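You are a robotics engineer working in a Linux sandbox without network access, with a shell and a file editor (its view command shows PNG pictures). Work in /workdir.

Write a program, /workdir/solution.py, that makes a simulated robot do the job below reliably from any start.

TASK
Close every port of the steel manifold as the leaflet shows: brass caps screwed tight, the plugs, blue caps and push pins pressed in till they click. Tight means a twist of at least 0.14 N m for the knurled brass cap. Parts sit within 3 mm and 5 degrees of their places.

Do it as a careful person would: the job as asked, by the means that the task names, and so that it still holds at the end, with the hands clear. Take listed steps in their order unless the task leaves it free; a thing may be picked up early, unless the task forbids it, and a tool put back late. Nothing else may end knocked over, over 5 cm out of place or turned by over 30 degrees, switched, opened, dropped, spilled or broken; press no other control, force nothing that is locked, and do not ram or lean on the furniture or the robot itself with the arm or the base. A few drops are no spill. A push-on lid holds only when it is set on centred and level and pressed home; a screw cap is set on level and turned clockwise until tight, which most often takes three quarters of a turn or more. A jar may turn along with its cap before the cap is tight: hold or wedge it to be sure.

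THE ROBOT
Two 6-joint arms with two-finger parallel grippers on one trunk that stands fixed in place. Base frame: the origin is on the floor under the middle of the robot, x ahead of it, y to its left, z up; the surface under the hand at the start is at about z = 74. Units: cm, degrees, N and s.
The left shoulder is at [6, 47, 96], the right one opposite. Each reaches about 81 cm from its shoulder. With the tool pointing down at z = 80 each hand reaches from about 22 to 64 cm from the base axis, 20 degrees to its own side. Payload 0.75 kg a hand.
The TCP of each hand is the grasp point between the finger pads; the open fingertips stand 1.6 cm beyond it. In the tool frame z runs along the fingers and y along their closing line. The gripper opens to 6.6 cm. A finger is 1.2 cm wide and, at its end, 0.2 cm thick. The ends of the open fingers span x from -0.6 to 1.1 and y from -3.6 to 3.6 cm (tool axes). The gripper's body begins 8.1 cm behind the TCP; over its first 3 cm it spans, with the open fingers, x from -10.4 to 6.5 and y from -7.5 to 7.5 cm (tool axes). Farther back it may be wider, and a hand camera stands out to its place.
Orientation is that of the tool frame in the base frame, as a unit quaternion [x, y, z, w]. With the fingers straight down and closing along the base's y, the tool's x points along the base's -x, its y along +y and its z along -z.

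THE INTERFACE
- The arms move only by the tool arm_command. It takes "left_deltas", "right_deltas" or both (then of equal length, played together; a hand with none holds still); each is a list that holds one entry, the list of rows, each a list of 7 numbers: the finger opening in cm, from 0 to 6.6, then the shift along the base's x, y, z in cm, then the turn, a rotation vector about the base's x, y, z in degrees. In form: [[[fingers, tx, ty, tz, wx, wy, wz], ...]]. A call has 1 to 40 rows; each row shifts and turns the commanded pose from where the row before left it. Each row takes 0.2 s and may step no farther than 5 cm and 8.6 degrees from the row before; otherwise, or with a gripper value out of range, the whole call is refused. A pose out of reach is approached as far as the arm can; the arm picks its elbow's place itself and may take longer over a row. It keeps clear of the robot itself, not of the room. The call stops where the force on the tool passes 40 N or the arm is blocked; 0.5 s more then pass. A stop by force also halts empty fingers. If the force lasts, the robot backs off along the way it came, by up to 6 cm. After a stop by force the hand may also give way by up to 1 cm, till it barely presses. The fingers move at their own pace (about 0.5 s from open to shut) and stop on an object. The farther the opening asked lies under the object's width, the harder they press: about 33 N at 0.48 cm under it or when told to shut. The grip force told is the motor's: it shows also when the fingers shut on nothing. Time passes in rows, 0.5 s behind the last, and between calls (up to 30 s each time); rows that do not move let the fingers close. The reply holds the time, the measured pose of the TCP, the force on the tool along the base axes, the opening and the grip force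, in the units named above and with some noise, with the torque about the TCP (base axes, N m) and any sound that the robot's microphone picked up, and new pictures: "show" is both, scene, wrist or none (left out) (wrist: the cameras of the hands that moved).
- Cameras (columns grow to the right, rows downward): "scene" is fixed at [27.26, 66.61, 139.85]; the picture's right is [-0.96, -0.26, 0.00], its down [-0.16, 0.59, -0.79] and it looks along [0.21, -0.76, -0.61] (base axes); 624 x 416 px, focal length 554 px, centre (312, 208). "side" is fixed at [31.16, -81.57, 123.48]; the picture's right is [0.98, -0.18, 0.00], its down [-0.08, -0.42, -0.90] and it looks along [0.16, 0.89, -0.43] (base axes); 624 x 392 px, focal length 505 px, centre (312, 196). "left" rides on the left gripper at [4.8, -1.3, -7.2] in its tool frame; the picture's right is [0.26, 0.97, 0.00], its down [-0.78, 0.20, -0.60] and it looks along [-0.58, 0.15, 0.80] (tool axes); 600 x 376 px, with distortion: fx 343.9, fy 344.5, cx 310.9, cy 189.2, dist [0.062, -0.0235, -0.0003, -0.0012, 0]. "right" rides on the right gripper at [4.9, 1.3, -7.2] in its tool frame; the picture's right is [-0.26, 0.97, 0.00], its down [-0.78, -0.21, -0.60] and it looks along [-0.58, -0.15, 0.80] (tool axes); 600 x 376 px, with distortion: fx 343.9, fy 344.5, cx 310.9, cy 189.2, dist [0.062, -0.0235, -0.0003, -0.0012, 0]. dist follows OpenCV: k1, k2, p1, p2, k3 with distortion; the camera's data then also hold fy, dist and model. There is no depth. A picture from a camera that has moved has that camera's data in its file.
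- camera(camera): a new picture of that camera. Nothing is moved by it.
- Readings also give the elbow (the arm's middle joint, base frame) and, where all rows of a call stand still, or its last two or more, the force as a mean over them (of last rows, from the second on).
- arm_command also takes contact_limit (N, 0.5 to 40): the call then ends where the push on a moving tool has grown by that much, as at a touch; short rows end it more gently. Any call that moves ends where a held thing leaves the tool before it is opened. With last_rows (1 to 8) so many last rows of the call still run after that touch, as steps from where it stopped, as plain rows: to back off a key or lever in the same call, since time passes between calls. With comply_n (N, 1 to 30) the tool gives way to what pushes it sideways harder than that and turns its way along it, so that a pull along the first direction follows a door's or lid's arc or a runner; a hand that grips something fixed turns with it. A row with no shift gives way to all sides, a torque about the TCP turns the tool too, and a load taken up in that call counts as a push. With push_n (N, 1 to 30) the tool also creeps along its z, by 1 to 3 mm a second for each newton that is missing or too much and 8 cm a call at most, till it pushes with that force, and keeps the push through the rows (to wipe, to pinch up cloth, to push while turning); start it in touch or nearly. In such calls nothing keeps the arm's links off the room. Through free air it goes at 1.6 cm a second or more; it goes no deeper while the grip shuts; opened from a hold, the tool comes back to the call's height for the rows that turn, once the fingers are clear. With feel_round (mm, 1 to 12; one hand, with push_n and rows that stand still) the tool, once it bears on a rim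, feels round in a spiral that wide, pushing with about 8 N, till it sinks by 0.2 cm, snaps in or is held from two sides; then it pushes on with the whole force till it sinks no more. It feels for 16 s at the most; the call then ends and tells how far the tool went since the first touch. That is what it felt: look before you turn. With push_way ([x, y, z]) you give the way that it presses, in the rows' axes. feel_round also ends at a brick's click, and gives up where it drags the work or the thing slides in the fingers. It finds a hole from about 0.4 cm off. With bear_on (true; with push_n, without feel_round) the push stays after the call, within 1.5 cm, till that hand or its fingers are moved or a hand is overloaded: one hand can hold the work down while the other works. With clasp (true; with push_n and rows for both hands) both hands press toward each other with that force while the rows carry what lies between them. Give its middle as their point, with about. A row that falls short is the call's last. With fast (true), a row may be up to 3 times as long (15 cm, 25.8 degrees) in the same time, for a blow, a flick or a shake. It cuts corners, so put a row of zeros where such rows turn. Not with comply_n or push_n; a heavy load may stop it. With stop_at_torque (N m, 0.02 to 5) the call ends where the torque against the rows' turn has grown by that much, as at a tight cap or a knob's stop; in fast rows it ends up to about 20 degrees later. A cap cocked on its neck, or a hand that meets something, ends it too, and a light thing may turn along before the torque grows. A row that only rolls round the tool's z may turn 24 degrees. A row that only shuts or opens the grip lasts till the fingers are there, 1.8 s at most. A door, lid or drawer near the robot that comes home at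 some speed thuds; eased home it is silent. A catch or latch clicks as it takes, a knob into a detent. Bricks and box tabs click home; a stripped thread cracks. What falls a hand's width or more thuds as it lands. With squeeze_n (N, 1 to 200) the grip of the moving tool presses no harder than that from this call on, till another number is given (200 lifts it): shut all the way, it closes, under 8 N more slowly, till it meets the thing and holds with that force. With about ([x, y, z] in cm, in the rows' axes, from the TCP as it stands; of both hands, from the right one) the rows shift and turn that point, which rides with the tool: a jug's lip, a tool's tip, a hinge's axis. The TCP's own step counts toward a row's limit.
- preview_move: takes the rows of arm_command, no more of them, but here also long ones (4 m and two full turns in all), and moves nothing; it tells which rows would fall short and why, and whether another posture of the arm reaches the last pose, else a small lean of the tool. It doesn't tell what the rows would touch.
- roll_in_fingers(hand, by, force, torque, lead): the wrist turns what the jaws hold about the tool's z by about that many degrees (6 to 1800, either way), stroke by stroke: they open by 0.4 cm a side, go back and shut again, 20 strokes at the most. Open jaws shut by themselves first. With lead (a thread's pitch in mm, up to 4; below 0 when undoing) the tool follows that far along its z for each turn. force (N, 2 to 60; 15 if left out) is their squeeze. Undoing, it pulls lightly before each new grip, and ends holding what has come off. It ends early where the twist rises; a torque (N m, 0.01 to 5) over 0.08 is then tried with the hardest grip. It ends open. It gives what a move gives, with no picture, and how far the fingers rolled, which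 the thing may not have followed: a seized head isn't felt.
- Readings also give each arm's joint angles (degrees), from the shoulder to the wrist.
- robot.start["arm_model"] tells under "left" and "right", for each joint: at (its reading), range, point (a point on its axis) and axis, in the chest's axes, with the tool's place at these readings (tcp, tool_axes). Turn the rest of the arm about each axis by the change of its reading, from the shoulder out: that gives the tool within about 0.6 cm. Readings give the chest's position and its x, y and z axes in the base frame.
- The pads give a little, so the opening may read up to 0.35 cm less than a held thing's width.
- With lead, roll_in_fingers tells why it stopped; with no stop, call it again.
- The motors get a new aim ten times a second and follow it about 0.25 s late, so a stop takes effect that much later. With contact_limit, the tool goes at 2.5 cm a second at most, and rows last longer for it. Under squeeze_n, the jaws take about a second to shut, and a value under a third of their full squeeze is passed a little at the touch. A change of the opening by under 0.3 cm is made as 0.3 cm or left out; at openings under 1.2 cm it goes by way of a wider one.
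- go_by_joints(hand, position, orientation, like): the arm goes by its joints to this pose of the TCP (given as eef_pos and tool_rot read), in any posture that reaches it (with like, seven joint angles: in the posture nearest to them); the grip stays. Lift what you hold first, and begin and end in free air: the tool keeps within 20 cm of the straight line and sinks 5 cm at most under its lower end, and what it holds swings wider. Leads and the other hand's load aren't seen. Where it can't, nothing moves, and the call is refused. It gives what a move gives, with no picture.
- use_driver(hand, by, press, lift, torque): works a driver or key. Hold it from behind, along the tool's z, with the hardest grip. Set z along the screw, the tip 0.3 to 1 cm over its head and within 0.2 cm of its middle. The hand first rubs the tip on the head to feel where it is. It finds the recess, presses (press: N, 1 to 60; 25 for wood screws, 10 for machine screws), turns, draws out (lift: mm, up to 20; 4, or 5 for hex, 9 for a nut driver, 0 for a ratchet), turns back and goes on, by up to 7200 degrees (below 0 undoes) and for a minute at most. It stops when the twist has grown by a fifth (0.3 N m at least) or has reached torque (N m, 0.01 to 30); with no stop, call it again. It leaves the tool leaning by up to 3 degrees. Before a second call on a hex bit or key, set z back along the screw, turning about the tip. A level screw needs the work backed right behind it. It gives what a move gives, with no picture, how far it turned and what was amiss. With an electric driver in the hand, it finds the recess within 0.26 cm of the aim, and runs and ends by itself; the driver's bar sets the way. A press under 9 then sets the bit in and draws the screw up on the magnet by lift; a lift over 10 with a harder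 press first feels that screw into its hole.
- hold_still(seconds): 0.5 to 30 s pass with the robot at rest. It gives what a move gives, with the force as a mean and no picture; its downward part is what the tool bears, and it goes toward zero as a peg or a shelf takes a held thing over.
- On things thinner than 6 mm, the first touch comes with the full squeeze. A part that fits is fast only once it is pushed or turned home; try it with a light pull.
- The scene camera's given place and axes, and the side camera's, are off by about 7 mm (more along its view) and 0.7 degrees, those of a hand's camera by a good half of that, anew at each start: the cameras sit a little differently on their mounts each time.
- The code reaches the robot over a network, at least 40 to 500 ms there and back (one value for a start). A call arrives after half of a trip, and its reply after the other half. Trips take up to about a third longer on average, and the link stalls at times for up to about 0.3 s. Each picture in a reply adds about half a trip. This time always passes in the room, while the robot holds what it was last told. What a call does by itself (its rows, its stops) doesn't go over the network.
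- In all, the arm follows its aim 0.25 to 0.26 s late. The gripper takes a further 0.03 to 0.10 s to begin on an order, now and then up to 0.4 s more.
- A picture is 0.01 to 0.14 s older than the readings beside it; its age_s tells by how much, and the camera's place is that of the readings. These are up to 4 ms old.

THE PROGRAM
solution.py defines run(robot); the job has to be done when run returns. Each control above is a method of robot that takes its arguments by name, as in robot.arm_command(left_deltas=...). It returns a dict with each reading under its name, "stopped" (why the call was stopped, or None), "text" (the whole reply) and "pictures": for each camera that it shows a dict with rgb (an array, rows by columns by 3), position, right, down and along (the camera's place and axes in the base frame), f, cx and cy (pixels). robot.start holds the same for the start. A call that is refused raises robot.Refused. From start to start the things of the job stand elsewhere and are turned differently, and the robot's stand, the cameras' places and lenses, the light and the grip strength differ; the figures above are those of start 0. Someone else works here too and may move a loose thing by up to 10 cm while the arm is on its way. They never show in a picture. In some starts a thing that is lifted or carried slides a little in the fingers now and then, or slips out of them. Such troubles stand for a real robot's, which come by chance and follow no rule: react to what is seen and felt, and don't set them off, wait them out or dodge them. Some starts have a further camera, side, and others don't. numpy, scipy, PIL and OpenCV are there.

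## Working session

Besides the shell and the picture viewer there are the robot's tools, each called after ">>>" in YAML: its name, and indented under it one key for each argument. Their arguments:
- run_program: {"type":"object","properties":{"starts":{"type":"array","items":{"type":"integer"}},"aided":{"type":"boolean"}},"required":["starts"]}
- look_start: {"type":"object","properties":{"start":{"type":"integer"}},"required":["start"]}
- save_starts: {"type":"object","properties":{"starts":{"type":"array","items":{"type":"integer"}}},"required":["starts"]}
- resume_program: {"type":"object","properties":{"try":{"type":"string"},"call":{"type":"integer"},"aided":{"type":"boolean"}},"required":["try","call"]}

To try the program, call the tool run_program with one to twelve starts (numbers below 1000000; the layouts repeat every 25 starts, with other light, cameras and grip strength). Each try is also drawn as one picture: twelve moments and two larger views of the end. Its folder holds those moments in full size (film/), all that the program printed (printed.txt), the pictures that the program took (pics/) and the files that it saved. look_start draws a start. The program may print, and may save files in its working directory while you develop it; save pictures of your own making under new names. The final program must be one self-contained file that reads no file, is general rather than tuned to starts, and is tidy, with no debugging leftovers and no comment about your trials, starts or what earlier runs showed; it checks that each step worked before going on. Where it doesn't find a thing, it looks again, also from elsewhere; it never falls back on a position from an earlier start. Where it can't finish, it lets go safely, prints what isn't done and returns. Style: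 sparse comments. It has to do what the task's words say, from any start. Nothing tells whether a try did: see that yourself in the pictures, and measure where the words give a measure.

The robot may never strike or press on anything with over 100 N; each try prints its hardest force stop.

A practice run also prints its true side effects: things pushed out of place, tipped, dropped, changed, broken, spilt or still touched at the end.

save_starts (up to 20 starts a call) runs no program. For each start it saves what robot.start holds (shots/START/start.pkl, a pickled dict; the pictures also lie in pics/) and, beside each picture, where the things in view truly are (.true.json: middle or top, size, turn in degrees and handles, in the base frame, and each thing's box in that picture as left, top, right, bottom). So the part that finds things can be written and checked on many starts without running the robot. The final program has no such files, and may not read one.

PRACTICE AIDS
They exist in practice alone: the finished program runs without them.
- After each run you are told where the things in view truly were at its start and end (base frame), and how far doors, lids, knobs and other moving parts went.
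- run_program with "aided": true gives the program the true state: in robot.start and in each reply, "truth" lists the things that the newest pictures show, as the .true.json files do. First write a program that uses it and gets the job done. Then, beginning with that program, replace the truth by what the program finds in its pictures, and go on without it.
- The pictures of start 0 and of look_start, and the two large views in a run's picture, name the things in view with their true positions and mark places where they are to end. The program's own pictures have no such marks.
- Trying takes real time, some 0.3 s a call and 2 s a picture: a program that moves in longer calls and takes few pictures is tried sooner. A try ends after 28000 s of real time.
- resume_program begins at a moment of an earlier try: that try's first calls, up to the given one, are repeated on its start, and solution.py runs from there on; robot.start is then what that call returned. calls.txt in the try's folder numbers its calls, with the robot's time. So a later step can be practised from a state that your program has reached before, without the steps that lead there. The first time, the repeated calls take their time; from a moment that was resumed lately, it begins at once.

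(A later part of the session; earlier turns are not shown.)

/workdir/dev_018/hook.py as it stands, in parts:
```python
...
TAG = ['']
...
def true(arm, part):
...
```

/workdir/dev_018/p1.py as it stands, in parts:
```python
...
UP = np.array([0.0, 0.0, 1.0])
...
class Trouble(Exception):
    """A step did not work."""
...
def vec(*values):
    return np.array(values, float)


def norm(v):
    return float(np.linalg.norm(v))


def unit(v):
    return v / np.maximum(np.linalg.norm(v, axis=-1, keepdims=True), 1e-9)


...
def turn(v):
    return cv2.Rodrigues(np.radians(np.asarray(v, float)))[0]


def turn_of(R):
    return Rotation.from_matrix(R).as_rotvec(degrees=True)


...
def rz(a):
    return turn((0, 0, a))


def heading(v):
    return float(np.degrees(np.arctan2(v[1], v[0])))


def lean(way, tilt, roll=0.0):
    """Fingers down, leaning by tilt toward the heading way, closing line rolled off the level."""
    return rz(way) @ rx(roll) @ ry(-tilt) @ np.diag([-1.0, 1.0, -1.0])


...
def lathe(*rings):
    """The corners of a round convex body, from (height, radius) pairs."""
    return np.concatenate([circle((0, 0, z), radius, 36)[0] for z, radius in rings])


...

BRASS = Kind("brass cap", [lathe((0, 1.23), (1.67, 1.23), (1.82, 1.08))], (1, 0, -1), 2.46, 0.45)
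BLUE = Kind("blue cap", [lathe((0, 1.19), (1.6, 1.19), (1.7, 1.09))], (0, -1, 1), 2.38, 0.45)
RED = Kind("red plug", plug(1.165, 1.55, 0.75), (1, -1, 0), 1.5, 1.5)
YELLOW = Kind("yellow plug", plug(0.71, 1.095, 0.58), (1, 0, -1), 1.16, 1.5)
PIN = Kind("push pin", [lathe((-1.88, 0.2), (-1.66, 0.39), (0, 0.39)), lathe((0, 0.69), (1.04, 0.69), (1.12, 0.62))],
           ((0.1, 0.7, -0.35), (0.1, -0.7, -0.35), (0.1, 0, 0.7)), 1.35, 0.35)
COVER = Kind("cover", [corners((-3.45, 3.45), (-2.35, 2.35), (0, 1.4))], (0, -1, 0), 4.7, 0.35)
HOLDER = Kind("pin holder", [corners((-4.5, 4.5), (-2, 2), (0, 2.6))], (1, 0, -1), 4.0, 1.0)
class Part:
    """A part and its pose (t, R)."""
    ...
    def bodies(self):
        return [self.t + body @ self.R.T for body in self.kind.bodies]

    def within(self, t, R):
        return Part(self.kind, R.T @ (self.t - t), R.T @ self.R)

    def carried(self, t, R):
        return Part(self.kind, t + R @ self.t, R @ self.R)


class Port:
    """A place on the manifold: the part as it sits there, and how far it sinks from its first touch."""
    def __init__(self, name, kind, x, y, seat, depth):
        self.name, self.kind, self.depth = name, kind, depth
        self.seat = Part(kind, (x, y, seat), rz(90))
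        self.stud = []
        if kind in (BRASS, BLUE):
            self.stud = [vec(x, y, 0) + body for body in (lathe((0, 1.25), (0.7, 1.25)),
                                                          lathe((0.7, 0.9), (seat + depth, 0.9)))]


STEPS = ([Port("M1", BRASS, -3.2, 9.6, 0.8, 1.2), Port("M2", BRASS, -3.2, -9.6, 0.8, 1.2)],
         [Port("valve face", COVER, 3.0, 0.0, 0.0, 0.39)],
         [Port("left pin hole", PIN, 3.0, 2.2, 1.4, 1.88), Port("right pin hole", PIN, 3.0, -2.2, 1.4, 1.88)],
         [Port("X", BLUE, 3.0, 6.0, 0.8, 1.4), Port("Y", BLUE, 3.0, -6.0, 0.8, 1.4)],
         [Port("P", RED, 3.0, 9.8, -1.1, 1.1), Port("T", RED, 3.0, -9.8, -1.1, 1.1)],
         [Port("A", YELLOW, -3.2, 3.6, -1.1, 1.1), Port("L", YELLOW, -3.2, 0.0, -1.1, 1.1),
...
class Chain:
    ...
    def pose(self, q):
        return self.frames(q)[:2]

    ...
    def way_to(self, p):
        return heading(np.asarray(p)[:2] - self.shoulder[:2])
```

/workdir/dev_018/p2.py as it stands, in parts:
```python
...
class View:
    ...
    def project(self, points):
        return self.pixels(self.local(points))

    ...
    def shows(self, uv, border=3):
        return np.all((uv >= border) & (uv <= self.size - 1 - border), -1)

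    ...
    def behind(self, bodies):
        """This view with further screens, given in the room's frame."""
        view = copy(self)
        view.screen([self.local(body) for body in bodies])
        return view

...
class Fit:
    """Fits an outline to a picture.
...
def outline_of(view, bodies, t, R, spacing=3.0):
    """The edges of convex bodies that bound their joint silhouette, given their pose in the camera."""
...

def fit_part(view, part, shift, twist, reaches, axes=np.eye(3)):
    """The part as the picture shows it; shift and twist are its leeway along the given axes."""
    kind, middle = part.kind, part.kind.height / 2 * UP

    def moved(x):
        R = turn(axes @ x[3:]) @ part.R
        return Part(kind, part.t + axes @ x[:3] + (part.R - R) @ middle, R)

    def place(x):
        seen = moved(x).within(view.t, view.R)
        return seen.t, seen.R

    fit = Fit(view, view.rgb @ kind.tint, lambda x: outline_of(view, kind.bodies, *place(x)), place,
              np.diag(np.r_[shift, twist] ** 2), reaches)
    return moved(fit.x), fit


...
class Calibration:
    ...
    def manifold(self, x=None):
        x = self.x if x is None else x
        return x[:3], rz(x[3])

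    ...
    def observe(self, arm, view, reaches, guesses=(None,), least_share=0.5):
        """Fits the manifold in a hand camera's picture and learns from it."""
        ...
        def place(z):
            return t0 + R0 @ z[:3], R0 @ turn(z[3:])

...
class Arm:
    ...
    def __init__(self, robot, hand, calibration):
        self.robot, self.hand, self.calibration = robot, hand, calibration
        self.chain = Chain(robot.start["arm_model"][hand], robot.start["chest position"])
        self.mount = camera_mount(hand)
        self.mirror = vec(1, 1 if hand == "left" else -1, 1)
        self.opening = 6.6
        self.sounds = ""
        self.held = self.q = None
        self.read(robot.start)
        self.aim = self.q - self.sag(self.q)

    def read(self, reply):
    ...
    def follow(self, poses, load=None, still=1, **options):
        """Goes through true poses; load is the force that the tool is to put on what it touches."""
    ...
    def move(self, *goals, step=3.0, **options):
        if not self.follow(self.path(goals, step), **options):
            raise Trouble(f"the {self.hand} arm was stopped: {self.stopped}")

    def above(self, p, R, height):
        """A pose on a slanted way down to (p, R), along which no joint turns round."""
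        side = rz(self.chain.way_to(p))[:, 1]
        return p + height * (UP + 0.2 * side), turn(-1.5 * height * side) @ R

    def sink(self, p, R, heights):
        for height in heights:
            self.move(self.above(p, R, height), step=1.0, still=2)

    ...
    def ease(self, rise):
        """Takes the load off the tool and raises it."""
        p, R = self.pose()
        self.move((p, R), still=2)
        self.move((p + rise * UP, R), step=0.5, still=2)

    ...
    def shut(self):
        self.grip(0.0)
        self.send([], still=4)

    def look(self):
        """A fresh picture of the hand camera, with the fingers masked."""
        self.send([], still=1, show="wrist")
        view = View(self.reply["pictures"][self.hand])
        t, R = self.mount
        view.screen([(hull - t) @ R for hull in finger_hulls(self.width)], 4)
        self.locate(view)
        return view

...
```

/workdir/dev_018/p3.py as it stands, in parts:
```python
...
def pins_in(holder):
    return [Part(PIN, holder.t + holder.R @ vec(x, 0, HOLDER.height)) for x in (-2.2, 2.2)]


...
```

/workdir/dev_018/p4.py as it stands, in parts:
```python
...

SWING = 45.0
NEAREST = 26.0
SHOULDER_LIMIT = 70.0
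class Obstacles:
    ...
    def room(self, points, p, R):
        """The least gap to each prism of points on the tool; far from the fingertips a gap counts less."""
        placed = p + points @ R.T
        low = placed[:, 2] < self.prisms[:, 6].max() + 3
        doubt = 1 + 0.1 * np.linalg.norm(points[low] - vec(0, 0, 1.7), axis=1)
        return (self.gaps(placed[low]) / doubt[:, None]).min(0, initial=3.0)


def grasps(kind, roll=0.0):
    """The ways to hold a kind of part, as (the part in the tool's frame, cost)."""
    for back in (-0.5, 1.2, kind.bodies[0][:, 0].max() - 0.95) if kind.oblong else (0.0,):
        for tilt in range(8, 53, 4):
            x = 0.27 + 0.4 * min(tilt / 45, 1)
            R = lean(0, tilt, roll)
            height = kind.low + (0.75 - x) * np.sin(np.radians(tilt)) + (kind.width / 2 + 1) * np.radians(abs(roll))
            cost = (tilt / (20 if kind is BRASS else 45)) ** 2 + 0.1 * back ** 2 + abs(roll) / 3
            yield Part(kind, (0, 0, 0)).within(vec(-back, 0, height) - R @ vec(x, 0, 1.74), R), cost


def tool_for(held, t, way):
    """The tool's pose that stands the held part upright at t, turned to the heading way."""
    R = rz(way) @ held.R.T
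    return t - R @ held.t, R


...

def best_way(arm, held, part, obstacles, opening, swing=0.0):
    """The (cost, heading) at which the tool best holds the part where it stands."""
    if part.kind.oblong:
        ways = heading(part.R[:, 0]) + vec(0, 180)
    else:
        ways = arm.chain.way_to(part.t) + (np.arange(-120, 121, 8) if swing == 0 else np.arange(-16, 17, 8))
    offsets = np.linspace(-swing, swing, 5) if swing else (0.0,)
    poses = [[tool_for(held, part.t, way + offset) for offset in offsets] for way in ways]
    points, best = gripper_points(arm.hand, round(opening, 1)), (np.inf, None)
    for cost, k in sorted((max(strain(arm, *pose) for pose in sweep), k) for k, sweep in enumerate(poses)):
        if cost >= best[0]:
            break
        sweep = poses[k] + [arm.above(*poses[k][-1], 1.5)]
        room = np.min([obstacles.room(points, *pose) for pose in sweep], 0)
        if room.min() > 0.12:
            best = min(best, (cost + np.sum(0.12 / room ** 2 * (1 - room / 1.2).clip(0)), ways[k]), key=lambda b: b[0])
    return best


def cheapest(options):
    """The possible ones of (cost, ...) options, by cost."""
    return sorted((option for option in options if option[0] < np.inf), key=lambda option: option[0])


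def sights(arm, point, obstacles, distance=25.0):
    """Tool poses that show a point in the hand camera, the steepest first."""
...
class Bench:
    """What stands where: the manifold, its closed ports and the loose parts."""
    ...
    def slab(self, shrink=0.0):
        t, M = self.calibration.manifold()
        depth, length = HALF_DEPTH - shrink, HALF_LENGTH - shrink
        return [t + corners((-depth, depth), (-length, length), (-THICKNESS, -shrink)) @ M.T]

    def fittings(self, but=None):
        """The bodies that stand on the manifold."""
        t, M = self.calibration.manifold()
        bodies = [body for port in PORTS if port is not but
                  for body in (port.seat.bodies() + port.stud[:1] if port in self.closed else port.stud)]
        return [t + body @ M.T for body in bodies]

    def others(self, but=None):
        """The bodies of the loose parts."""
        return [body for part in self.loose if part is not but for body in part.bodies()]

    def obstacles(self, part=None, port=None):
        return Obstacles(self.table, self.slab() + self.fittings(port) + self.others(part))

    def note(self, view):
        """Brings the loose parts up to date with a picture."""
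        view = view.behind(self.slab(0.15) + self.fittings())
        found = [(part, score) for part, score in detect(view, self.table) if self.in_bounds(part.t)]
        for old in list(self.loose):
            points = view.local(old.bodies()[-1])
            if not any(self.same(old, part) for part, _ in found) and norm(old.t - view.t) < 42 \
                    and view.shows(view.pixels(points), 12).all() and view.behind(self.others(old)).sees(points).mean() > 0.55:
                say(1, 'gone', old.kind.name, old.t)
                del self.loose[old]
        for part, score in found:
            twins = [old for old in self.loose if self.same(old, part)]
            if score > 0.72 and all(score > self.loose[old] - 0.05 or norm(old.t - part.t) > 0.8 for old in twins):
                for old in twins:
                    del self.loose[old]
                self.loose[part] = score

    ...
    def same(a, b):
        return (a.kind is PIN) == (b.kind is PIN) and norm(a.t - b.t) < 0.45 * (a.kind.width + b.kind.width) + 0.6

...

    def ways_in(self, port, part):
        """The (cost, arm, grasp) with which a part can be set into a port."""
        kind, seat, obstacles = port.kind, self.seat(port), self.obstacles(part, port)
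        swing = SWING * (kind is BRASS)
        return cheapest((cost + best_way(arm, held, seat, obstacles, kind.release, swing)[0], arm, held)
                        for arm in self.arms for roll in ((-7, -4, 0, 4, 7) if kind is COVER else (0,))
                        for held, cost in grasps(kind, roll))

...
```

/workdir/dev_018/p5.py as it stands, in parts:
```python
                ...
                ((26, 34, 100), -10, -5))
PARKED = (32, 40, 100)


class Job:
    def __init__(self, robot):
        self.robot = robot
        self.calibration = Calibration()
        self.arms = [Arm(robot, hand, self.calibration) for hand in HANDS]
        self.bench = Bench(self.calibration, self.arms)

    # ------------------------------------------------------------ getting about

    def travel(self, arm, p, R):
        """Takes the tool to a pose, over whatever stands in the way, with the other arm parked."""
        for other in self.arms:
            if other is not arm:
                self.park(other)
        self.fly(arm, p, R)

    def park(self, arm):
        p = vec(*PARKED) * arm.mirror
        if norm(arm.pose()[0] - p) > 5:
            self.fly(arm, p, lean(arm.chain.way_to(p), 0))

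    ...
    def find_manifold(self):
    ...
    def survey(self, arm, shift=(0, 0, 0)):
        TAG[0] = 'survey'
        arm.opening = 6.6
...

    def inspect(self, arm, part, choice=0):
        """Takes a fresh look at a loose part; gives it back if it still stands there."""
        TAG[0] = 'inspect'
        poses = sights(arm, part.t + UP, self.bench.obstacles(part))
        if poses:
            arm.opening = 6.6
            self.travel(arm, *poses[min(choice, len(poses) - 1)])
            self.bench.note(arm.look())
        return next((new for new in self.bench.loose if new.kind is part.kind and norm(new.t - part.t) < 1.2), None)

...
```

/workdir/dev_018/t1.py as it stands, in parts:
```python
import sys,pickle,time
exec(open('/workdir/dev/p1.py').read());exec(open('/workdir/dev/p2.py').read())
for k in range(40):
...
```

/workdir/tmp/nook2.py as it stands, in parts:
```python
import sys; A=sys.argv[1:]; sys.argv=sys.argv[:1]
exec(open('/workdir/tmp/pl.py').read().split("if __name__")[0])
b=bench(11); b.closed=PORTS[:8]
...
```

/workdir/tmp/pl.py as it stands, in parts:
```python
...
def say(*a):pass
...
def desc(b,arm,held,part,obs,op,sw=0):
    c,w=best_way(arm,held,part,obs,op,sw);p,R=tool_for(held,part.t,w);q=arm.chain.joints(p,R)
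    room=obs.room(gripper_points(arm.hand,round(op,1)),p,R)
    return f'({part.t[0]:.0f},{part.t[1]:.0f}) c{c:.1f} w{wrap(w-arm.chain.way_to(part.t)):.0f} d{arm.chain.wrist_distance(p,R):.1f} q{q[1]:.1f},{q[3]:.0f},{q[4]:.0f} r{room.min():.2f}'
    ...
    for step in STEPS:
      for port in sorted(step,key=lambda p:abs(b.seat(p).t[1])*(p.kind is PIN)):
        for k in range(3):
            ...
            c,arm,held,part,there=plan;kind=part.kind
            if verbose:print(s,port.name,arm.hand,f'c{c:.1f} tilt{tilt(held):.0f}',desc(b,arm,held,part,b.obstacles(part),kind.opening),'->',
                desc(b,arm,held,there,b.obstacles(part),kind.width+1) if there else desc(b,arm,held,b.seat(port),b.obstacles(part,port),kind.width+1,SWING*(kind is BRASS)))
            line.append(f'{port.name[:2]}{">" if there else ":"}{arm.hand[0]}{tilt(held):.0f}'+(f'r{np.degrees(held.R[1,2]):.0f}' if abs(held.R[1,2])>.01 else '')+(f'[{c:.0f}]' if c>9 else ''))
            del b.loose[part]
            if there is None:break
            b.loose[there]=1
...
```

```bash
cd /workdir; python3 - <<'EOF'
import re
def sub(f,a,b,n=1):
    s=open(f).read(); assert s.count(a)>=1,(f,a); open(f,'w').write(s.replace(a,b) if n==0 else s.replace(a,b,n))
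sub('dev/p1.py','lathe((0, 1.23), (1.67, 1.23), (1.82, 1.08))','lathe((0, 1.245), (1.69, 1.245), (1.84, 1.09))')
sub('dev/p1.py','(1, -1, 0), 1.5, 1.5)','(1, -1, 0), 1.5, 1.68)')
sub('dev/p1.py','(1, 0, -1), 1.16, 1.5)','(1, 0, -1), 1.16, 1.62)')
sub('dev/p1.py','[lathe((-1.88, 0.2), (-1.66, 0.39), (0, 0.39)), lathe((0, 0.69), (1.04, 0.69), (1.12, 0.62))]','[lathe((-1.9, 0.2), (-1.68, 0.4), (0, 0.4)), lathe((0, 0.705), (1.07, 0.705), (1.15, 0.635))]')
sub('dev/p2.py','''def fit_part(view, part, shift, twist, reaches, axes=np.eye(3)):
    """The part as the picture shows it; shift and twist are its leeway along the given axes."""''','''def fit_part(view, part, shift, twist, reaches, axes=np.eye(3)):
    """The part as the picture shows it; shift and twist are its leeway along the given axes."""''')
sub('dev/p2.py','''    fit = Fit(view, view.rgb @ kind.tint, lambda x: outline_of(view, kind.bodies, *place(x)), place,
              np.diag(np.r_[shift, twist] ** 2), reaches)
    return moved(fit.x), fit''','''    image, leeway = view.rgb @ kind.tint, np.r_[shift, twist]
    starts = [np.zeros(6)] + [side * 0.8 * leeway * np.eye(6)[k] for k in range(3) if shift[k] > 0.3 for side in (-1, 1)]
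    fit = max((Fit(view, image, lambda x: outline_of(view, kind.bodies, *place(x)), place, np.diag(leeway ** 2), reaches, x)
               for x in starts), key=lambda fit: fit.hits * fit.share)
    return moved(fit.x), fit''')

# planning
sub('dev/p4.py','''            height = kind.low + (0.75 - x) * np.sin(np.radians(tilt)) + (kind.width / 2 + 1) * np.radians(abs(roll))
''','''            height = kind.low + (0.75 - x) * np.sin(np.radians(tilt)) \\
                + max(kind.opening / 2 * np.sin(np.radians(abs(roll))) - 0.2, 0) * (1.1 if kind.oblong else 0.8)
''')
EOF
grep -n "roll" dev/p4.py
```

```text
40:def grasps(kind, roll=0.0):
45:            R = lean(0, tilt, roll)
47:                + max(kind.opening / 2 * np.sin(np.radians(abs(roll))) - 0.2, 0) * (1.1 if kind.oblong else 0.8)
48:            cost = (tilt / (20 if kind is BRASS else 45)) ** 2 + 0.1 * back ** 2 + abs(roll) / 3
173:                        for arm in self.arms for roll in ((-7, -4, 0, 4, 7) if kind is COVER else (0,))
174:                        for held, cost in grasps(kind, roll))
201:        for rolls in ((0,), (-18, -10, 10, 18)):
203:                              for arm in self.arms for roll in rolls for held, cost in grasps(kind, roll))[:3]
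```

```bash
cd /workdir; python3 - <<'EOF'
def sub(f,a,b,n=1):
    s=open(f).read(); assert s.count(a)>=1,(f,a); open(f,'w').write(s.replace(a,b) if n==0 else s.replace(a,b,n))
s=open('dev/p4.py').read()
a=s.index('def grasps(');b=s.index('def tool_for')
s=s[:a]+'''class Grasp(Part):
    """A part in the tool's frame; a strong roll, for nooks, goes with narrower margins."""

    def __init__(self, kind, tilt, roll=0.0, back=0.0):
        nook = abs(roll) > 9
        self.opening = kind.release + 0.2 if nook else kind.opening
        x, R = 0.27 + 0.4 * min(tilt / 45, 1), lean(0, tilt, roll)
        height = kind.low - 0.2 * nook + (0.75 - x) * np.sin(np.radians(tilt)) + self.opening / 2 * abs(R[2, 1])
        tool = vec(-back, 0, height) - R @ vec(x, 0, 1.74)
        super().__init__(kind, -R.T @ tool, R.T)
        self.cost = ((tilt - 10) / 15 if kind is BRASS else tilt / 45) ** 2 + 0.1 * back ** 2 + abs(roll) / 3


@lru_cache(maxsize=None)
def grasps(kind, *rolls):
    backs = (-0.5, 1.2, kind.bodies[0][:, 0].max() - 0.95) if kind.oblong else (0.0,)
    return [Grasp(kind, tilt, roll, back) for roll in rolls for back in backs for tilt in range(8, 53, 4)]


'''+s[b:]
a=s.index('    def ways_in(')
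s=s[:a]+'''    def ways_in(self, port):
        """The (cost, arm, grasp) with which a part can be set into a port."""
        kind, seat, obstacles = port.kind, self.seat(port), self.obstacles(None, port)
        rolls = (-7, -4, 0, 4, 7) if kind is COVER else (0,)
        return cheapest((grasp.cost + best_way(arm, grasp, seat, obstacles, kind.release, port.swing)[0], arm, grasp)
                        for arm in self.arms for grasp in grasps(kind, *rolls))

    def ways_up(self, part):
        """The (cost, arm, grasp) with which a loose part can be taken up."""
        obstacles = self.obstacles(part)
        for rolls, least_room in (((0,), 0.12), ((-18, -10, 10, 18), 0.12), ((-25, -18, 18, 25), 0.02)):
            ways = cheapest((grasp.cost + best_way(arm, grasp, part, obstacles, grasp.opening, least_room=least_room)[0],
                             arm, grasp) for arm in self.arms for grasp in grasps(part.kind, *rolls))
            if ways or part.kind.oblong:
                return ways
        return []

    def spots(self, kind, part):
        """Free places on the mat, the handiest first."""
        t, M = self.calibration.manifold()
        grid = np.array([(x, y, self.table) for x in np.arange(33, 58, 2.0) for y in np.arange(-30, 31, 2.0)])
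        gaps = self.obstacles(part).gaps(grid)[:, 1:].min(1) - kind.radius
        cost = np.linalg.norm(grid[:, :2] - vec(t[0] - 15, t[1] / 2), axis=1) / 10 + 8 / gaps.clip(0.1)
        return [grid[k] for k in np.argsort(cost) if gaps[k] > 2.0]

    def plan(self, port):
        """The next move toward closing a port: (cost, arm, grasp, part, where to set it down or None)."""
        kind, plans = port.kind, []
        parts = [part for part in self.loose if part.kind is kind]
        endings = self.ways_in(port)[:12]
        for part in parts:
            obstacles = self.obstacles(part)
            plans += [(cost + best_way(arm, grasp, part, obstacles, grasp.opening)[0], arm, grasp, part, None)
                      for cost, arm, grasp in endings]
        least = min([plan[0] for plan in plans], default=np.inf)
        if kind is not PIN and endings and least > endings[0][0] + 4:
            plans += [plan for part in parts for plan in self.relays(part, endings[:2])]
        return (cheapest(plans) or [None])[0]

    def relays(self, part, endings):
        """Plans that first carry a part to where one of the endings can take it up."""
        kind, obstacles, plans, starts = part.kind, self.obstacles(part), [], self.ways_up(part)[:3]
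        for spot in self.spots(kind, part)[:150 if starts else 0]:
            for yaw in range(0, 180, 15) if kind.oblong else (0,):
                there = Part(kind, spot, rz(yaw))
                rest = min(cost + best_way(arm, grasp, there, obstacles, grasp.opening)[0] for cost, arm, grasp in endings)
                if rest < np.inf:
                    plans += [(3 + rest + cost + best_way(arm, grasp, there, obstacles, kind.release)[0] / 2,
                               arm, grasp, part, there) for cost, arm, grasp in starts]
            if len({tuple(plan[4].t) for plan in plans if plan[0] < np.inf}) >= (25 if kind.oblong else 8):
                break
        return plans
'''
s=s.replace('def best_way(arm, held, part, obstacles, opening, swing=0.0):','def best_way(arm, held, part, obstacles, opening, swing=0.0, least_room=0.12):')
s=s.replace('if room.min() > 0.12:','if room.min() > least_room:')
s=s.replace("(np.arange(-120, 121, 8) if swing == 0 else np.arange(-16, 17, 8))","(np.arange(-16, 17, 8) if swing else np.arange(-120, 121, 5))")
s=s.replace("SWING = 45.0\n","")
open('dev/p4.py','w').write(s)
sub('dev/p1.py','''        self.name, self.kind, self.depth = name, kind, depth
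''','''        self.name, self.kind, self.depth = name, kind, depth
        self.swing = 45.0 * (kind is BRASS)
''')
s=open('tmp/pl.py').read().replace("SWING*(kind is BRASS)","port.swing").replace("c,w=best_way(arm,held,part,obs,op,sw)","c,w=best_way(arm,held,part,obs,op,sw,.02)").replace("kind.opening),'->'","held.opening),'->'")
open('tmp/pl.py','w').write(s)
EOF
export OMP_NUM_THREADS=1 OPENBLAS_NUM_THREADS=1; (V=1 python3 tmp/pl.py 11 | grep -E ' T |M1|M2|^11 M1:' & V=1 python3 tmp/pl.py 0 | grep -E ' T |^0 M1:'; wait)
```

```text
0 T right c16.4 tilt50 (69,-9) c3.5 w-5 d57.6 q66.7,34,19 r0.41 -> (35,0) c1.5 w50 d51.3 q53.4,60,62 r1.06
0 T right c2.1 tilt24 (35,0) c0.5 w0 d46.8 q40.1,0,26 r1.38 -> (59,-9) c1.3 w5 d56.8 q55.4,3,49 r0.49
0 M1:l12 M2:r24 va:l41r7[12] ri:l40 le:l36 X:l40 Y:r32 P>r32 P:l24 T>r50r18[16] T:r24 A:r36 L:r28 B:r24 12s
11 M1 left c1.9 tilt12 (48,28) c1.0 w0 d42.0 q33.4,-0,31 r0.35 -> (52,11) c0.8 w0 d55.1 q49.2,-0,59 r1.02
11 M2 left c6.9 tilt12 (46,11) c1.1 w25 d50.0 q44.9,8,45 r0.35 -> (35,2) c1.0 w0 d49.4 q43.9,-0,42 r0.36
11 M2 right c2.2 tilt16 (35,2) c1.1 w0 d51.4 q47.6,-0,41 r0.35 -> (52,-9) c0.9 w0 d54.9 q49.0,-0,54 r1.02
11 T right c37.8 tilt46 (66,-6) c23.0 w-15 d58.4 q67.9,24,27 r0.10 -> (35,2) c1.3 w35 d52.0 q53.2,56,57 r1.22
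11 T right c2.1 tilt24 (35,2) c0.5 w0 d48.5 q42.6,-0,29 r1.38 -> (59,-9) c1.3 w5 d56.8 q55.4,3,49 r0.49
11 M1:l12 M2>l12 M2:r16 va:l41r7[12] ri:l40 le:l32 X:l36 Y:r28 P>r44 P:l24 T>r46r24[38] T:r24 A:l36 L:r28 B:r24 19s
```

```bash
cd /workdir; python3 - <<'EOF'
def sub(f,a,b,n=1):
    s=open(f).read(); assert s.count(a)>=1,(f,a); open(f,'w').write(s.replace(a,b) if n==0 else s.replace(a,b,n))
sub('dev/p1.py','''[Port("left pin hole", PIN, 3.0, 2.2, 1.4, 1.88), Port("right pin hole", PIN, 3.0, -2.2, 1.4, 1.88)]''',
 '''[Port("right pin hole", PIN, 3.0, -2.2, 1.4, 1.9), Port("left pin hole", PIN, 3.0, 2.2, 1.4, 1.9)]''')
sub('dev/p2.py','''        self.held = self.q = None
''','''        self.held = self.q = None
        self.askew = 0.0
''')
sub('dev/p2.py','''    def look(self):''','''    def holds(self):
        return self.held is not None and -0.45 < self.width - self.held.kind.width < 0.3

    def look(self):''')
sub('dev/p4.py','''        """The bodies of the loose parts."""
        return [body for part in self.loose if part is not but for body in part.bodies()]
''','''        """The bodies of the loose parts."""
        return [body for part in self.loose if part not in self.with_load(but) for body in part.bodies()]

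    def with_load(self, part):
        """A part and the pins that it bears."""
        bears = part is not None and part.kind is HOLDER
        return [part] + [pin for pin in self.loose if bears and any(self.same(pin, place) for place in pins_in(part))]
''')
s=open('dev/p4.py').read()
a=s.index("        least = min([plan[0]")
s=s[:a]+'''        if endings and min([plan[0] for plan in plans], default=np.inf) > endings[0][0] + (12 if kind is PIN else 4):
            if kind is PIN:
                parts = [part for part in self.loose if len(self.with_load(part)) > 1]
            plans += [plan for part in parts for plan in self.relays(part, endings[:2])]
        return (cheapest(plans) or [None])[0]

    def relays(self, part, endings):
        """Plans that first carry a part to where one of the endings can take it, or its pins, up."""
        kind, obstacles, plans, starts = part.kind, self.obstacles(part), [], self.ways_up(part)[:3]
        turns = [rz(yaw) for yaw in range(0, 180, 15)] if kind is COVER else [part.R]
        for spot in self.spots(kind, part)[:150 if starts else 0]:
            for there in (Part(kind, spot, R) for R in turns):
                rest = max(min(cost + best_way(arm, grasp, wanted, obstacles, grasp.opening)[0] for cost, arm, grasp in endings)
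                           for wanted in (pins_in(there) if kind is HOLDER else [there]))
                if rest < np.inf:
                    plans += [(3 + rest + cost + best_way(arm, grasp, there, obstacles, kind.release)[0] / 2,
                               arm, grasp, part, there) for cost, arm, grasp in starts]
            if len({tuple(plan[4].t) for plan in plans if plan[0] < np.inf}) >= (25 if kind is COVER else 8):
                break
        return plans
'''
open('dev/p4.py','w').write(s)

s=open('dev/p5.py').read()
a=s.index("    def inspect(")
s=s[:a]+'''    def look_at(self, arm, point, part=None, choice=0):
        """Takes a fresh look at a place on the bench."""
        TAG[0] = 'inspect'
        poses = sights(arm, point, self.bench.obstacles(part))
        if not poses:
            return None
        arm.opening = 6.6
        self.travel(arm, *poses[min(choice, len(poses) - 1)])
        view = arm.look()
        self.bench.note(view)
        return view

    def inspect(self, arm, part):
        """Gives a loose part as a fresh look shows it, if it still stands there."""
        bench, view = self.bench, self.look_at(arm, part.t + UP, part)
        part = next((new for new in bench.loose if new.kind is part.kind and norm(new.t - part.t) < 1.2), None)
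        if part and view and part.kind is PIN:
            seen, fit = fit_part(bench.clear_view(view, part), part, (0.5, 0.5, 0.02), (0.01,) * 3, (8, 5, 3, 2))
            say(1, 'pin', fit.hits, fit.share, fit.x[:3], true(arm, seen))
            if fit.share > 0.6:
                part.t = seen.t
        return part

    def watch(self, arm, port=None):
        """Looks where the held part sits in the fingers and, near a port, where the manifold is."""
        self.feel(arm)
        view, (p, R) = arm.look(), arm.pose()
        for leeway, reaches in ((1, (6, 4, 3, 2)), (2.5, (20, 12, 6, 3, 2))):
            seen, fit = fit_part(view, arm.held.carried(p, R), leeway * vec(0.15, 0.03, 0.15),
                                 leeway * vec(arm.askew, 4, arm.askew), reaches, R)
            if fit.share > 0.6 and fit.hits > 20:
                arm.held = seen.within(p, R)
                break
        say(1, 'held', leeway, fit.hits, fit.share, fit.x, 'at', seen.t, true(arm, seen))
        if port:
            self.calibration.observe(arm, view.behind(self.bench.fittings() + arm.held.carried(p, R).bodies()), (6, 4, 3, 2))

    @staticmethod
    def feel(arm):
        if not arm.holds():
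            raise Trouble(f"the {arm.held.kind.name} does not sit in the fingers")

    # ------------------------------------------------------------ handling

    def way_for(self, arm, held, part, obstacles, opening, swing=0.0):
        way = best_way(arm, held, part, obstacles, opening, swing, 0.02)[1]
        if way is None:
            raise Trouble(f"the {arm.hand} arm has no room for the {part.kind.name}")
        return way

    def pick(self, arm, grasp, part):
        bench, kind = self.bench, part.kind
        TAG[0] = 'pick ' + kind.name
        way = self.way_for(arm, grasp, part, bench.obstacles(part), grasp.opening)
        seen, leeway = Part(kind, part.t, rz(way)), 0.5
        arm.opening = grasp.opening
        self.travel(arm, *arm.above(*tool_for(grasp, seen.t, way), 5))
        for height in (3.2, 1.7, 0.7, 0):
            arm.sink(*tool_for(grasp, seen.t, heading(seen.R[:, 0])), [height])
            view = bench.clear_view(arm.look(), part)
            if height > 2 and not view.shows(view.project(seen.bodies()[-1])).all():
                continue
            start = Part(kind, (*seen.t[:2], part.t[2]), seen.R)
            new, fit = fit_part(view, start, (leeway, leeway, 0.06), (0.01, 0.01, 10 * leeway if kind.oblong else 0.01),
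                                (20, 12, 6, 3, 2) if leeway > 0.3 else (8, 5, 3, 2))
            say(1, 'sink', height, fit.hits, fit.share, fit.x, 'at', new.t, true(arm, new))
            if fit.share > (0.5 if leeway > 0.3 else 0.4) and fit.hits >= 15:
                seen, leeway = new, leeway / 2.5
            elif height < 2 and (leeway > 0.3 or fit.share < 0.2):
                raise Trouble(f"the {kind.name} is no longer where it was")
        arm.held = pinched(seen.within(*arm.pose()))
        arm.askew = 0.3 + 25 * abs(grasp.R[1, 2])
        arm.shut()
        say(1, 'gripped', arm.width, 'off', arm.held.t - grasp.t, turn_of(arm.held.R @ grasp.R.T))
        if not arm.holds():
            arm.held = None
            arm.grip(grasp.opening)
            raise Trouble(f"the fingers missed the {kind.name}")
        for taken in bench.with_load(part):
            del bench.loose[taken]
        p, R = arm.pose()
        arm.move((p + 3 * UP, R), step=0.6)
        self.watch(arm)

    def descend(self, arm, place, way, heights, port=None):
        """Takes the held part down to where place() says, as the pictures correct it."""
        for height in heights:
            arm.sink(*tool_for(arm.held, place(), way), [height])
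            self.watch(arm, port)
        arm.sink(*tool_for(arm.held, place(), way), [0])

    def let_go(self, arm):
        """Opens the fingers and lifts them off."""
        arm.grip(min(arm.width + 1.1, 6.6))
        arm.held = None
        p, R = arm.pose()
        arm.move((p + 2.2 * UP, R), step=0.5)

    def set_down(self, arm, there):
        kind = there.kind
        TAG[0] = 'set down'
        way = self.way_for(arm, arm.held, there, self.bench.obstacles(), kind.release)
        self.travel(arm, *arm.above(*tool_for(arm.held, there.t, way), 4.4))
        self.descend(arm, lambda: there.t, way, (2.5, 1, 0.4))
        arm.move(tool_for(arm.held, there.t - 0.1 * UP, way), still=2)
        self.let_go(arm)
        self.look_at(arm, there.t + UP)

    def gap(self, arm, port):
        """How far the held part is from its seat."""
        return arm.held.carried(*arm.pose()).t - self.bench.seat(port).t

    def lower(self, arm, port, way, offset):
        """Lowers the held part toward its seat, till it meets resistance."""
        seat, bottom = self.bench.seat(port).t + offset, 0.5 * (port.kind is BRASS)
        for level in np.linspace(port.depth, bottom, int((port.depth - bottom) / 0.36) + 2)[1:]:
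            arm.move(tool_for(arm.held, seat + level * UP, way), still=2)
            say(1, 'lower', level, self.gap(arm, port), arm.sounds)
            if self.gap(arm, port)[2] > level + 0.3:
                break

    def press(self, arm, port, way, offset, forces):
        """Presses ever harder, till the part clicks."""
        p, R = tool_for(arm.held, self.bench.seat(port).t + offset, way)
        for force in forces:
            if "snap" not in arm.sounds:
                arm.follow([(vec(*p[:2], arm.pose()[0][2] - 0.05), R)], load=-force * UP, still=3)
                say(1, 'press', force, self.gap(arm, port), arm.sounds, arm.stopped)
                self.feel(arm)
                if arm.stopped:
                    break

    def enter(self, arm, port, way):
        """Feels for the port round the aim, till the part has sunk onto or into it."""
        bench, kind = self.bench, port.kind
        outward = rz(arm.chain.way_to(bench.seat(port).t))
        self.travel(arm, *arm.above(*tool_for(arm.held, bench.seat(port).t + port.depth * UP, way), 4.4))
        for k, (ahead, aside) in enumerate(SEARCH):
            offset = outward @ vec(ahead, aside, 0)
            self.descend(arm, lambda: bench.seat(port).t + offset + port.depth * UP, way,
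                         (1.1, 0.4) if k else (3.2, 2, 1, 0.4), port)
            say(1, 'entry', self.gap(arm, port))
            arm.sounds = ""
            self.lower(arm, port, way, offset)
            self.press(arm, port, way, offset, (2, 5, 8) if kind in (RED, YELLOW) else (2, 5))
            if self.gap(arm, port)[2] < max(port.depth - 0.38, 0.22):
                return
            say(0, 'missed', port.name, self.gap(arm, port))
            arm.ease(1.8)
        raise Trouble(f"the {kind.name} does not find its port")

    def offset_from_seat(self, arm, port):
        """Looks how far the part that was let go is from its seat; gives None if it is not seen there."""
        bench, seat = self.bench, self.bench.seat(port)
        view = arm.look().behind(bench.slab() + bench.fittings(port))
        seen, fit = fit_part(view, seat, (0.06, 0.06, 0.35), (1, 1, 1), (12, 6, 3, 2))
        say(0, port.name, fit.hits, fit.share, fit.x[:3], true(arm, seen))
        return seen.t - seat.t if fit.share > 0.5 else None

    def screw(self, arm, port, way):
        """Turns the cap home in strokes that swing the leaning tool round its axis."""
        seat, grasp, swing, twists = self.bench.seat(port).t, arm.held, port.swing, []
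        height = float(np.clip(self.gap(arm, port)[2] - 0.1, 0.4, 0.7))
        for stroke in range(26):
            if stroke:
                arm.held = None
                arm.grip(BRASS.release + 0.2)
                arm.move(*[tool_for(grasp, seat + (height + lift) * UP, way + swing * share)
                           for share, lift in ((-1, 0.5), (-0.5, 0.8), (0, 1), (0.5, 1), (1.1, 1))])
                arm.sink(*tool_for(grasp, seat + height * UP, way + swing), (0.4, 0))
                arm.shut()
                if abs(arm.width - BRASS.width) > 0.4:
                    raise Trouble("the brass cap has come off")
            angles = np.arange(5, 2 * swing + 1, 5)
            arm.follow([tool_for(grasp, seat + max(height - PITCH * angle / 360, 0) * UP, way + swing - angle)
                        for angle in angles], still=2, stop_at_torque=0.3)
            twists.append(0.5 if arm.stopped else -arm.torque @ arm.pose()[1][:, 2])
            height = max(height - PITCH * swing / 180, 0)
            gap = grasp.carried(*arm.pose()).t - seat
            say(1, 'stroke', stroke, twists[-1], gap, arm.force, arm.stopped)
            if not stroke and (gap[2] > port.depth - 0.35 or norm(gap[:2]) > 0.45):
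                arm.ease(2)
                return False
            if height < 0.1 and min(twists[-2:]) > max(np.median(twists) + 0.09, 0.17):
                return True
        self.let_go(arm)
        raise Trouble("the brass cap does not get tight")

    def fit_into(self, arm, port):
        bench, kind = self.bench, port.kind
        TAG[0] = 'fit ' + port.name
        for attempt in range(3):
            way = self.way_for(arm, arm.held, bench.seat(port), bench.obstacles(None, port), kind.release, port.swing)
            self.enter(arm, port, way + port.swing)
            if kind not in (BRASS, COVER):
                self.press(arm, port, way, np.zeros(3), range(8, 28 + 3 * attempt, 3))
            if kind is COVER or (self.screw(arm, port, way) if kind is BRASS else "snap" in arm.sounds):
                break
            say(0, 'again', port.name, self.gap(arm, port))
            arm.ease(2.5)
            self.watch(arm)
        else:
            raise Trouble(f"the {kind.name} does not go home")
        arm.ease(0.05)
        say(1, 'home', arm.held and self.gap(arm, port))
        self.let_go(arm)
        self.offset_from_seat(arm, port)
        bench.closed.append(port)

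    def recover(self):
        """Frees the fingers after a mishap and looks where things have got to."""
        for arm in self.arms:
            p, R = arm.pose()
            if p[2] > self.bench.table + 22 and not arm.held:
                continue
            say(0, 'recover', arm.hand, p, arm.width)
            if arm.held and arm.width > 0.4:
                kind = arm.held.kind
                arm.ease(2.5)
                self.set_down(arm, Part(kind, self.bench.spots(kind, None)[0], arm.held.carried(p, R).R))
                continue
            arm.held = None
            arm.grip(min(arm.width + 1.1, 6.6) if arm.opening == 0 else arm.opening)
            arm.ease(3)
            self.look_at(arm, vec(*p[:2], self.bench.table + 1))
            say(0, 'after', [true(arm, Part(k, p)) for k in [LOST[0]]])

    def close(self, port):
        LOST[0] = port.kind
        for attempt in range(8):
            try:
                plan = self.bench.plan(port)
                if plan is None:
                    say(0, 'no plan', port.name, [(p.kind.name, p.t) for p in self.bench.loose if p.kind is port.kind])
                    for arm in self.arms:
                        self.survey(arm)
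                    continue
                cost, arm, grasp, part, there = plan
                say(1, 'PLAN', port.name, cost, arm.hand, np.degrees(np.arccos(-grasp.R[2, 2])), part.t, there and there.t)
                part = self.inspect(arm, part)
                if part is None:
                    continue
                if part.kind is HOLDER and not self.borrowed:
                    self.borrowed = arm, grasp, part
                self.pick(arm, grasp, part)
                if not there:
                    return self.fit_into(arm, port)
                self.set_down(arm, there)
            except Trouble as trouble:
                say(0, 'TROUBLE', port.name, trouble)
                self.recover()
        raise Trouble("no more tries")

    def put_back(self):
        arm, grasp, home = self.borrowed
        holder = self.inspect(arm, next(part for part in self.bench.loose if part.kind is HOLDER))
        self.pick(arm, grasp, holder)
        self.set_down(arm, home)
        self.borrowed = None


LOST = [None]
def main(robot):
    job = Job(robot)
    job.find_manifold()
    say(1, [(p.kind.name, p.t, round(s, 2)) for p, s in job.bench.loose.items()])
    for step in STEPS:
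        for port in step:
            job.close(port)
        if job.borrowed:
            job.put_back()
    for arm in job.arms:
        job.park(arm)
'''
s=s.replace('''PARKED = (32, 40, 100)
''','''PARKED = (32, 40, 100)
# Aims round a port: away from the shoulder, and sideways.
SEARCH = ((0, 0), (-0.2, 0), (0.2, 0), (0, 0.2), (0, -0.2), (-0.45, 0), (0.45, 0))
PITCH = 0.21
''').replace('''        self.bench = Bench(self.calibration, self.arms)
''','''        self.bench = Bench(self.calibration, self.arms)
        self.borrowed = None
''')
open('dev/p5.py','w').write(s)
sub('dev/p4.py','''def tool_for(''','''def pinched(held):
    """A part in the tool's frame as the closing pads centre it and square it up."""
    axis, grip = held.R[:, 2], held.kind.height - 0.4
    R = held.R if held.kind.oblong else turn(np.degrees(np.cross(axis, unit(axis * (1, 0, 1))))) @ held.R
    return Part(held.kind, (held.t + grip * axis) * (1, 0, 1) - grip * R[:, 2], R)


def tool_for(''')
sub('dev/p4.py','''    def note(self, view):''','''    def clear_view(self, view, part):
        """The view with all but one part as screens."""
        return view.behind(self.slab() + self.fittings() + self.others(part))

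    def note(self, view):''')
s=open('tmp/pl.py').read().replace("for port in sorted(step,key=lambda p:abs(b.seat(p).t[1])*(p.kind is PIN)):","for port in step:").replace("            del b.loose[part]\n","            for q in b.with_load(part):del b.loose[q]\n            if kind is HOLDER:b.loose.update({q:1 for q in pins_in(there)})\n")
open('tmp/pl.py','w').write(s)
EOF
export OMP_NUM_THREADS=1 OPENBLAS_NUM_THREADS=1; V=1 python3 tmp/pl.py 10
```

```text
10 M1 left c5.7 tilt32 (38,-2) c1.5 w10 d47.6 q44.3,22,18 r0.35 -> (52,1) c2.0 w0 d54.7 q50.9,0,35 r1.02
10 M2 left c6.3 tilt12 (55,21) c1.1 w0 d51.5 q47.6,0,46 r0.35 -> (35,-4) c1.2 w0 d54.5 q53.3,0,52 r0.36
10 M2 right c1.6 tilt12 (35,-4) c1.1 w0 d47.7 q41.3,-0,39 r0.35 -> (52,-19) c0.5 w0 d50.6 q39.9,0,50 r1.02
10 valve face left c13.0 tilt16 (53,12) c2.1 w-17 d53.8 q52.3,-7,47 r0.25 -> (33,2) c1.8 w-1 d47.4 q41.3,-1,34 r0.26
10 valve face right c6.8 tilt36 (33,2) c2.7 w59 d50.4 q49.6,47,50 r0.25 -> (59,-9) c3.4 w54 d58.1 q61.7,37,63 r0.26
10 right pin hole left c9.5 tilt36 (66,17) c2.6 w-45 d58.1 q65.4,-36,53 r0.75 -> (39,-6) c1.1 w-13 d49.5 q47.4,-32,19 r0.77
10 right pin hole right c3.7 tilt24 (38,-4) c1.6 w10 d45.6 q36.7,11,27 r0.28 -> (59,-11) c1.8 w5 d55.5 q50.9,3,47 r0.29
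10 left pin hole right c4.2 tilt28 (40,-8) c1.9 w-15 d42.2 q32.8,-27,19 r0.28 -> (59,-7) c1.9 w0 d56.7 q54.4,0,45 r0.29
10 X right c3.9 tilt36 (38,-25) c1.7 w-115 d45.5 q42.4,-29,71 r0.35 -> (59,-3) c1.6 w20 d57.3 q58.2,22,41 r0.52
10 Y right c2.2 tilt16 (47,-31) c1.2 w0 d38.5 q29.6,0,22 r0.35 -> (59,-15) c0.9 w20 d56.6 q53.3,7,59 r0.73
10 P right c7.6 tilt20 (62,-28) c0.5 w0 d51.8 q47.5,-0,39 r1.38 -> (33,8) c0.6 w0 d54.3 q52.3,0,44 r1.43
10 P left c3.6 tilt36 (33,8) c1.0 w-90 d49.1 q45.9,-38,67 r1.38 -> (59,1) c1.9 w0 d57.8 q60.4,-0,37 r0.49
10 T right c2.2 tilt28 (69,-27) c0.9 w0 d56.1 q57.6,0,39 r1.38 -> (59,-19) c0.9 w10 d50.3 q42.2,11,32 r0.49
10 A right c1.7 tilt20 (55,-42) c0.4 w0 d42.4 q33.4,-0,24 r1.35 -> (52,-5) c1.0 w0 d55.5 q51.6,0,50 r0.44
10 L right c1.5 tilt20 (64,-38) c0.5 w0 d51.7 q47.4,-0,39 r1.35 -> (52,-9) c0.9 w5 d53.2 q46.5,3,45 r0.44
10 B right c6.0 tilt36 (69,-17) c4.0 w15 d58.4 q65.8,17,39 r0.29 -> (52,-13) c1.3 w-20 d46.5 q38.1,-40,23 r0.44
10 M1:l32 M2>l12 M2:r12 va>l16[13] va:r36 ri>l36[9] ri:r24 le:r28 X:r36 Y:r16 P>r20 P:l36 T:r28 A:r20 L:r20 B:r36 22s
```

```bash
cd /workdir; sed -i "s/say(0, port.name, fit.hits/say(1, 'SEATED', port.name, fit.hits/; s/say(0, 'missed'/say(1, 'missed'/" dev/p5.py; dev/mk p1.py p2.py p3.py p4.py p5.py; python3 -m pyflakes solution.py 2>/dev/null; python3 -c "import ast;ast.parse(open('solution.py').read())"
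```

```text
(no output)
```

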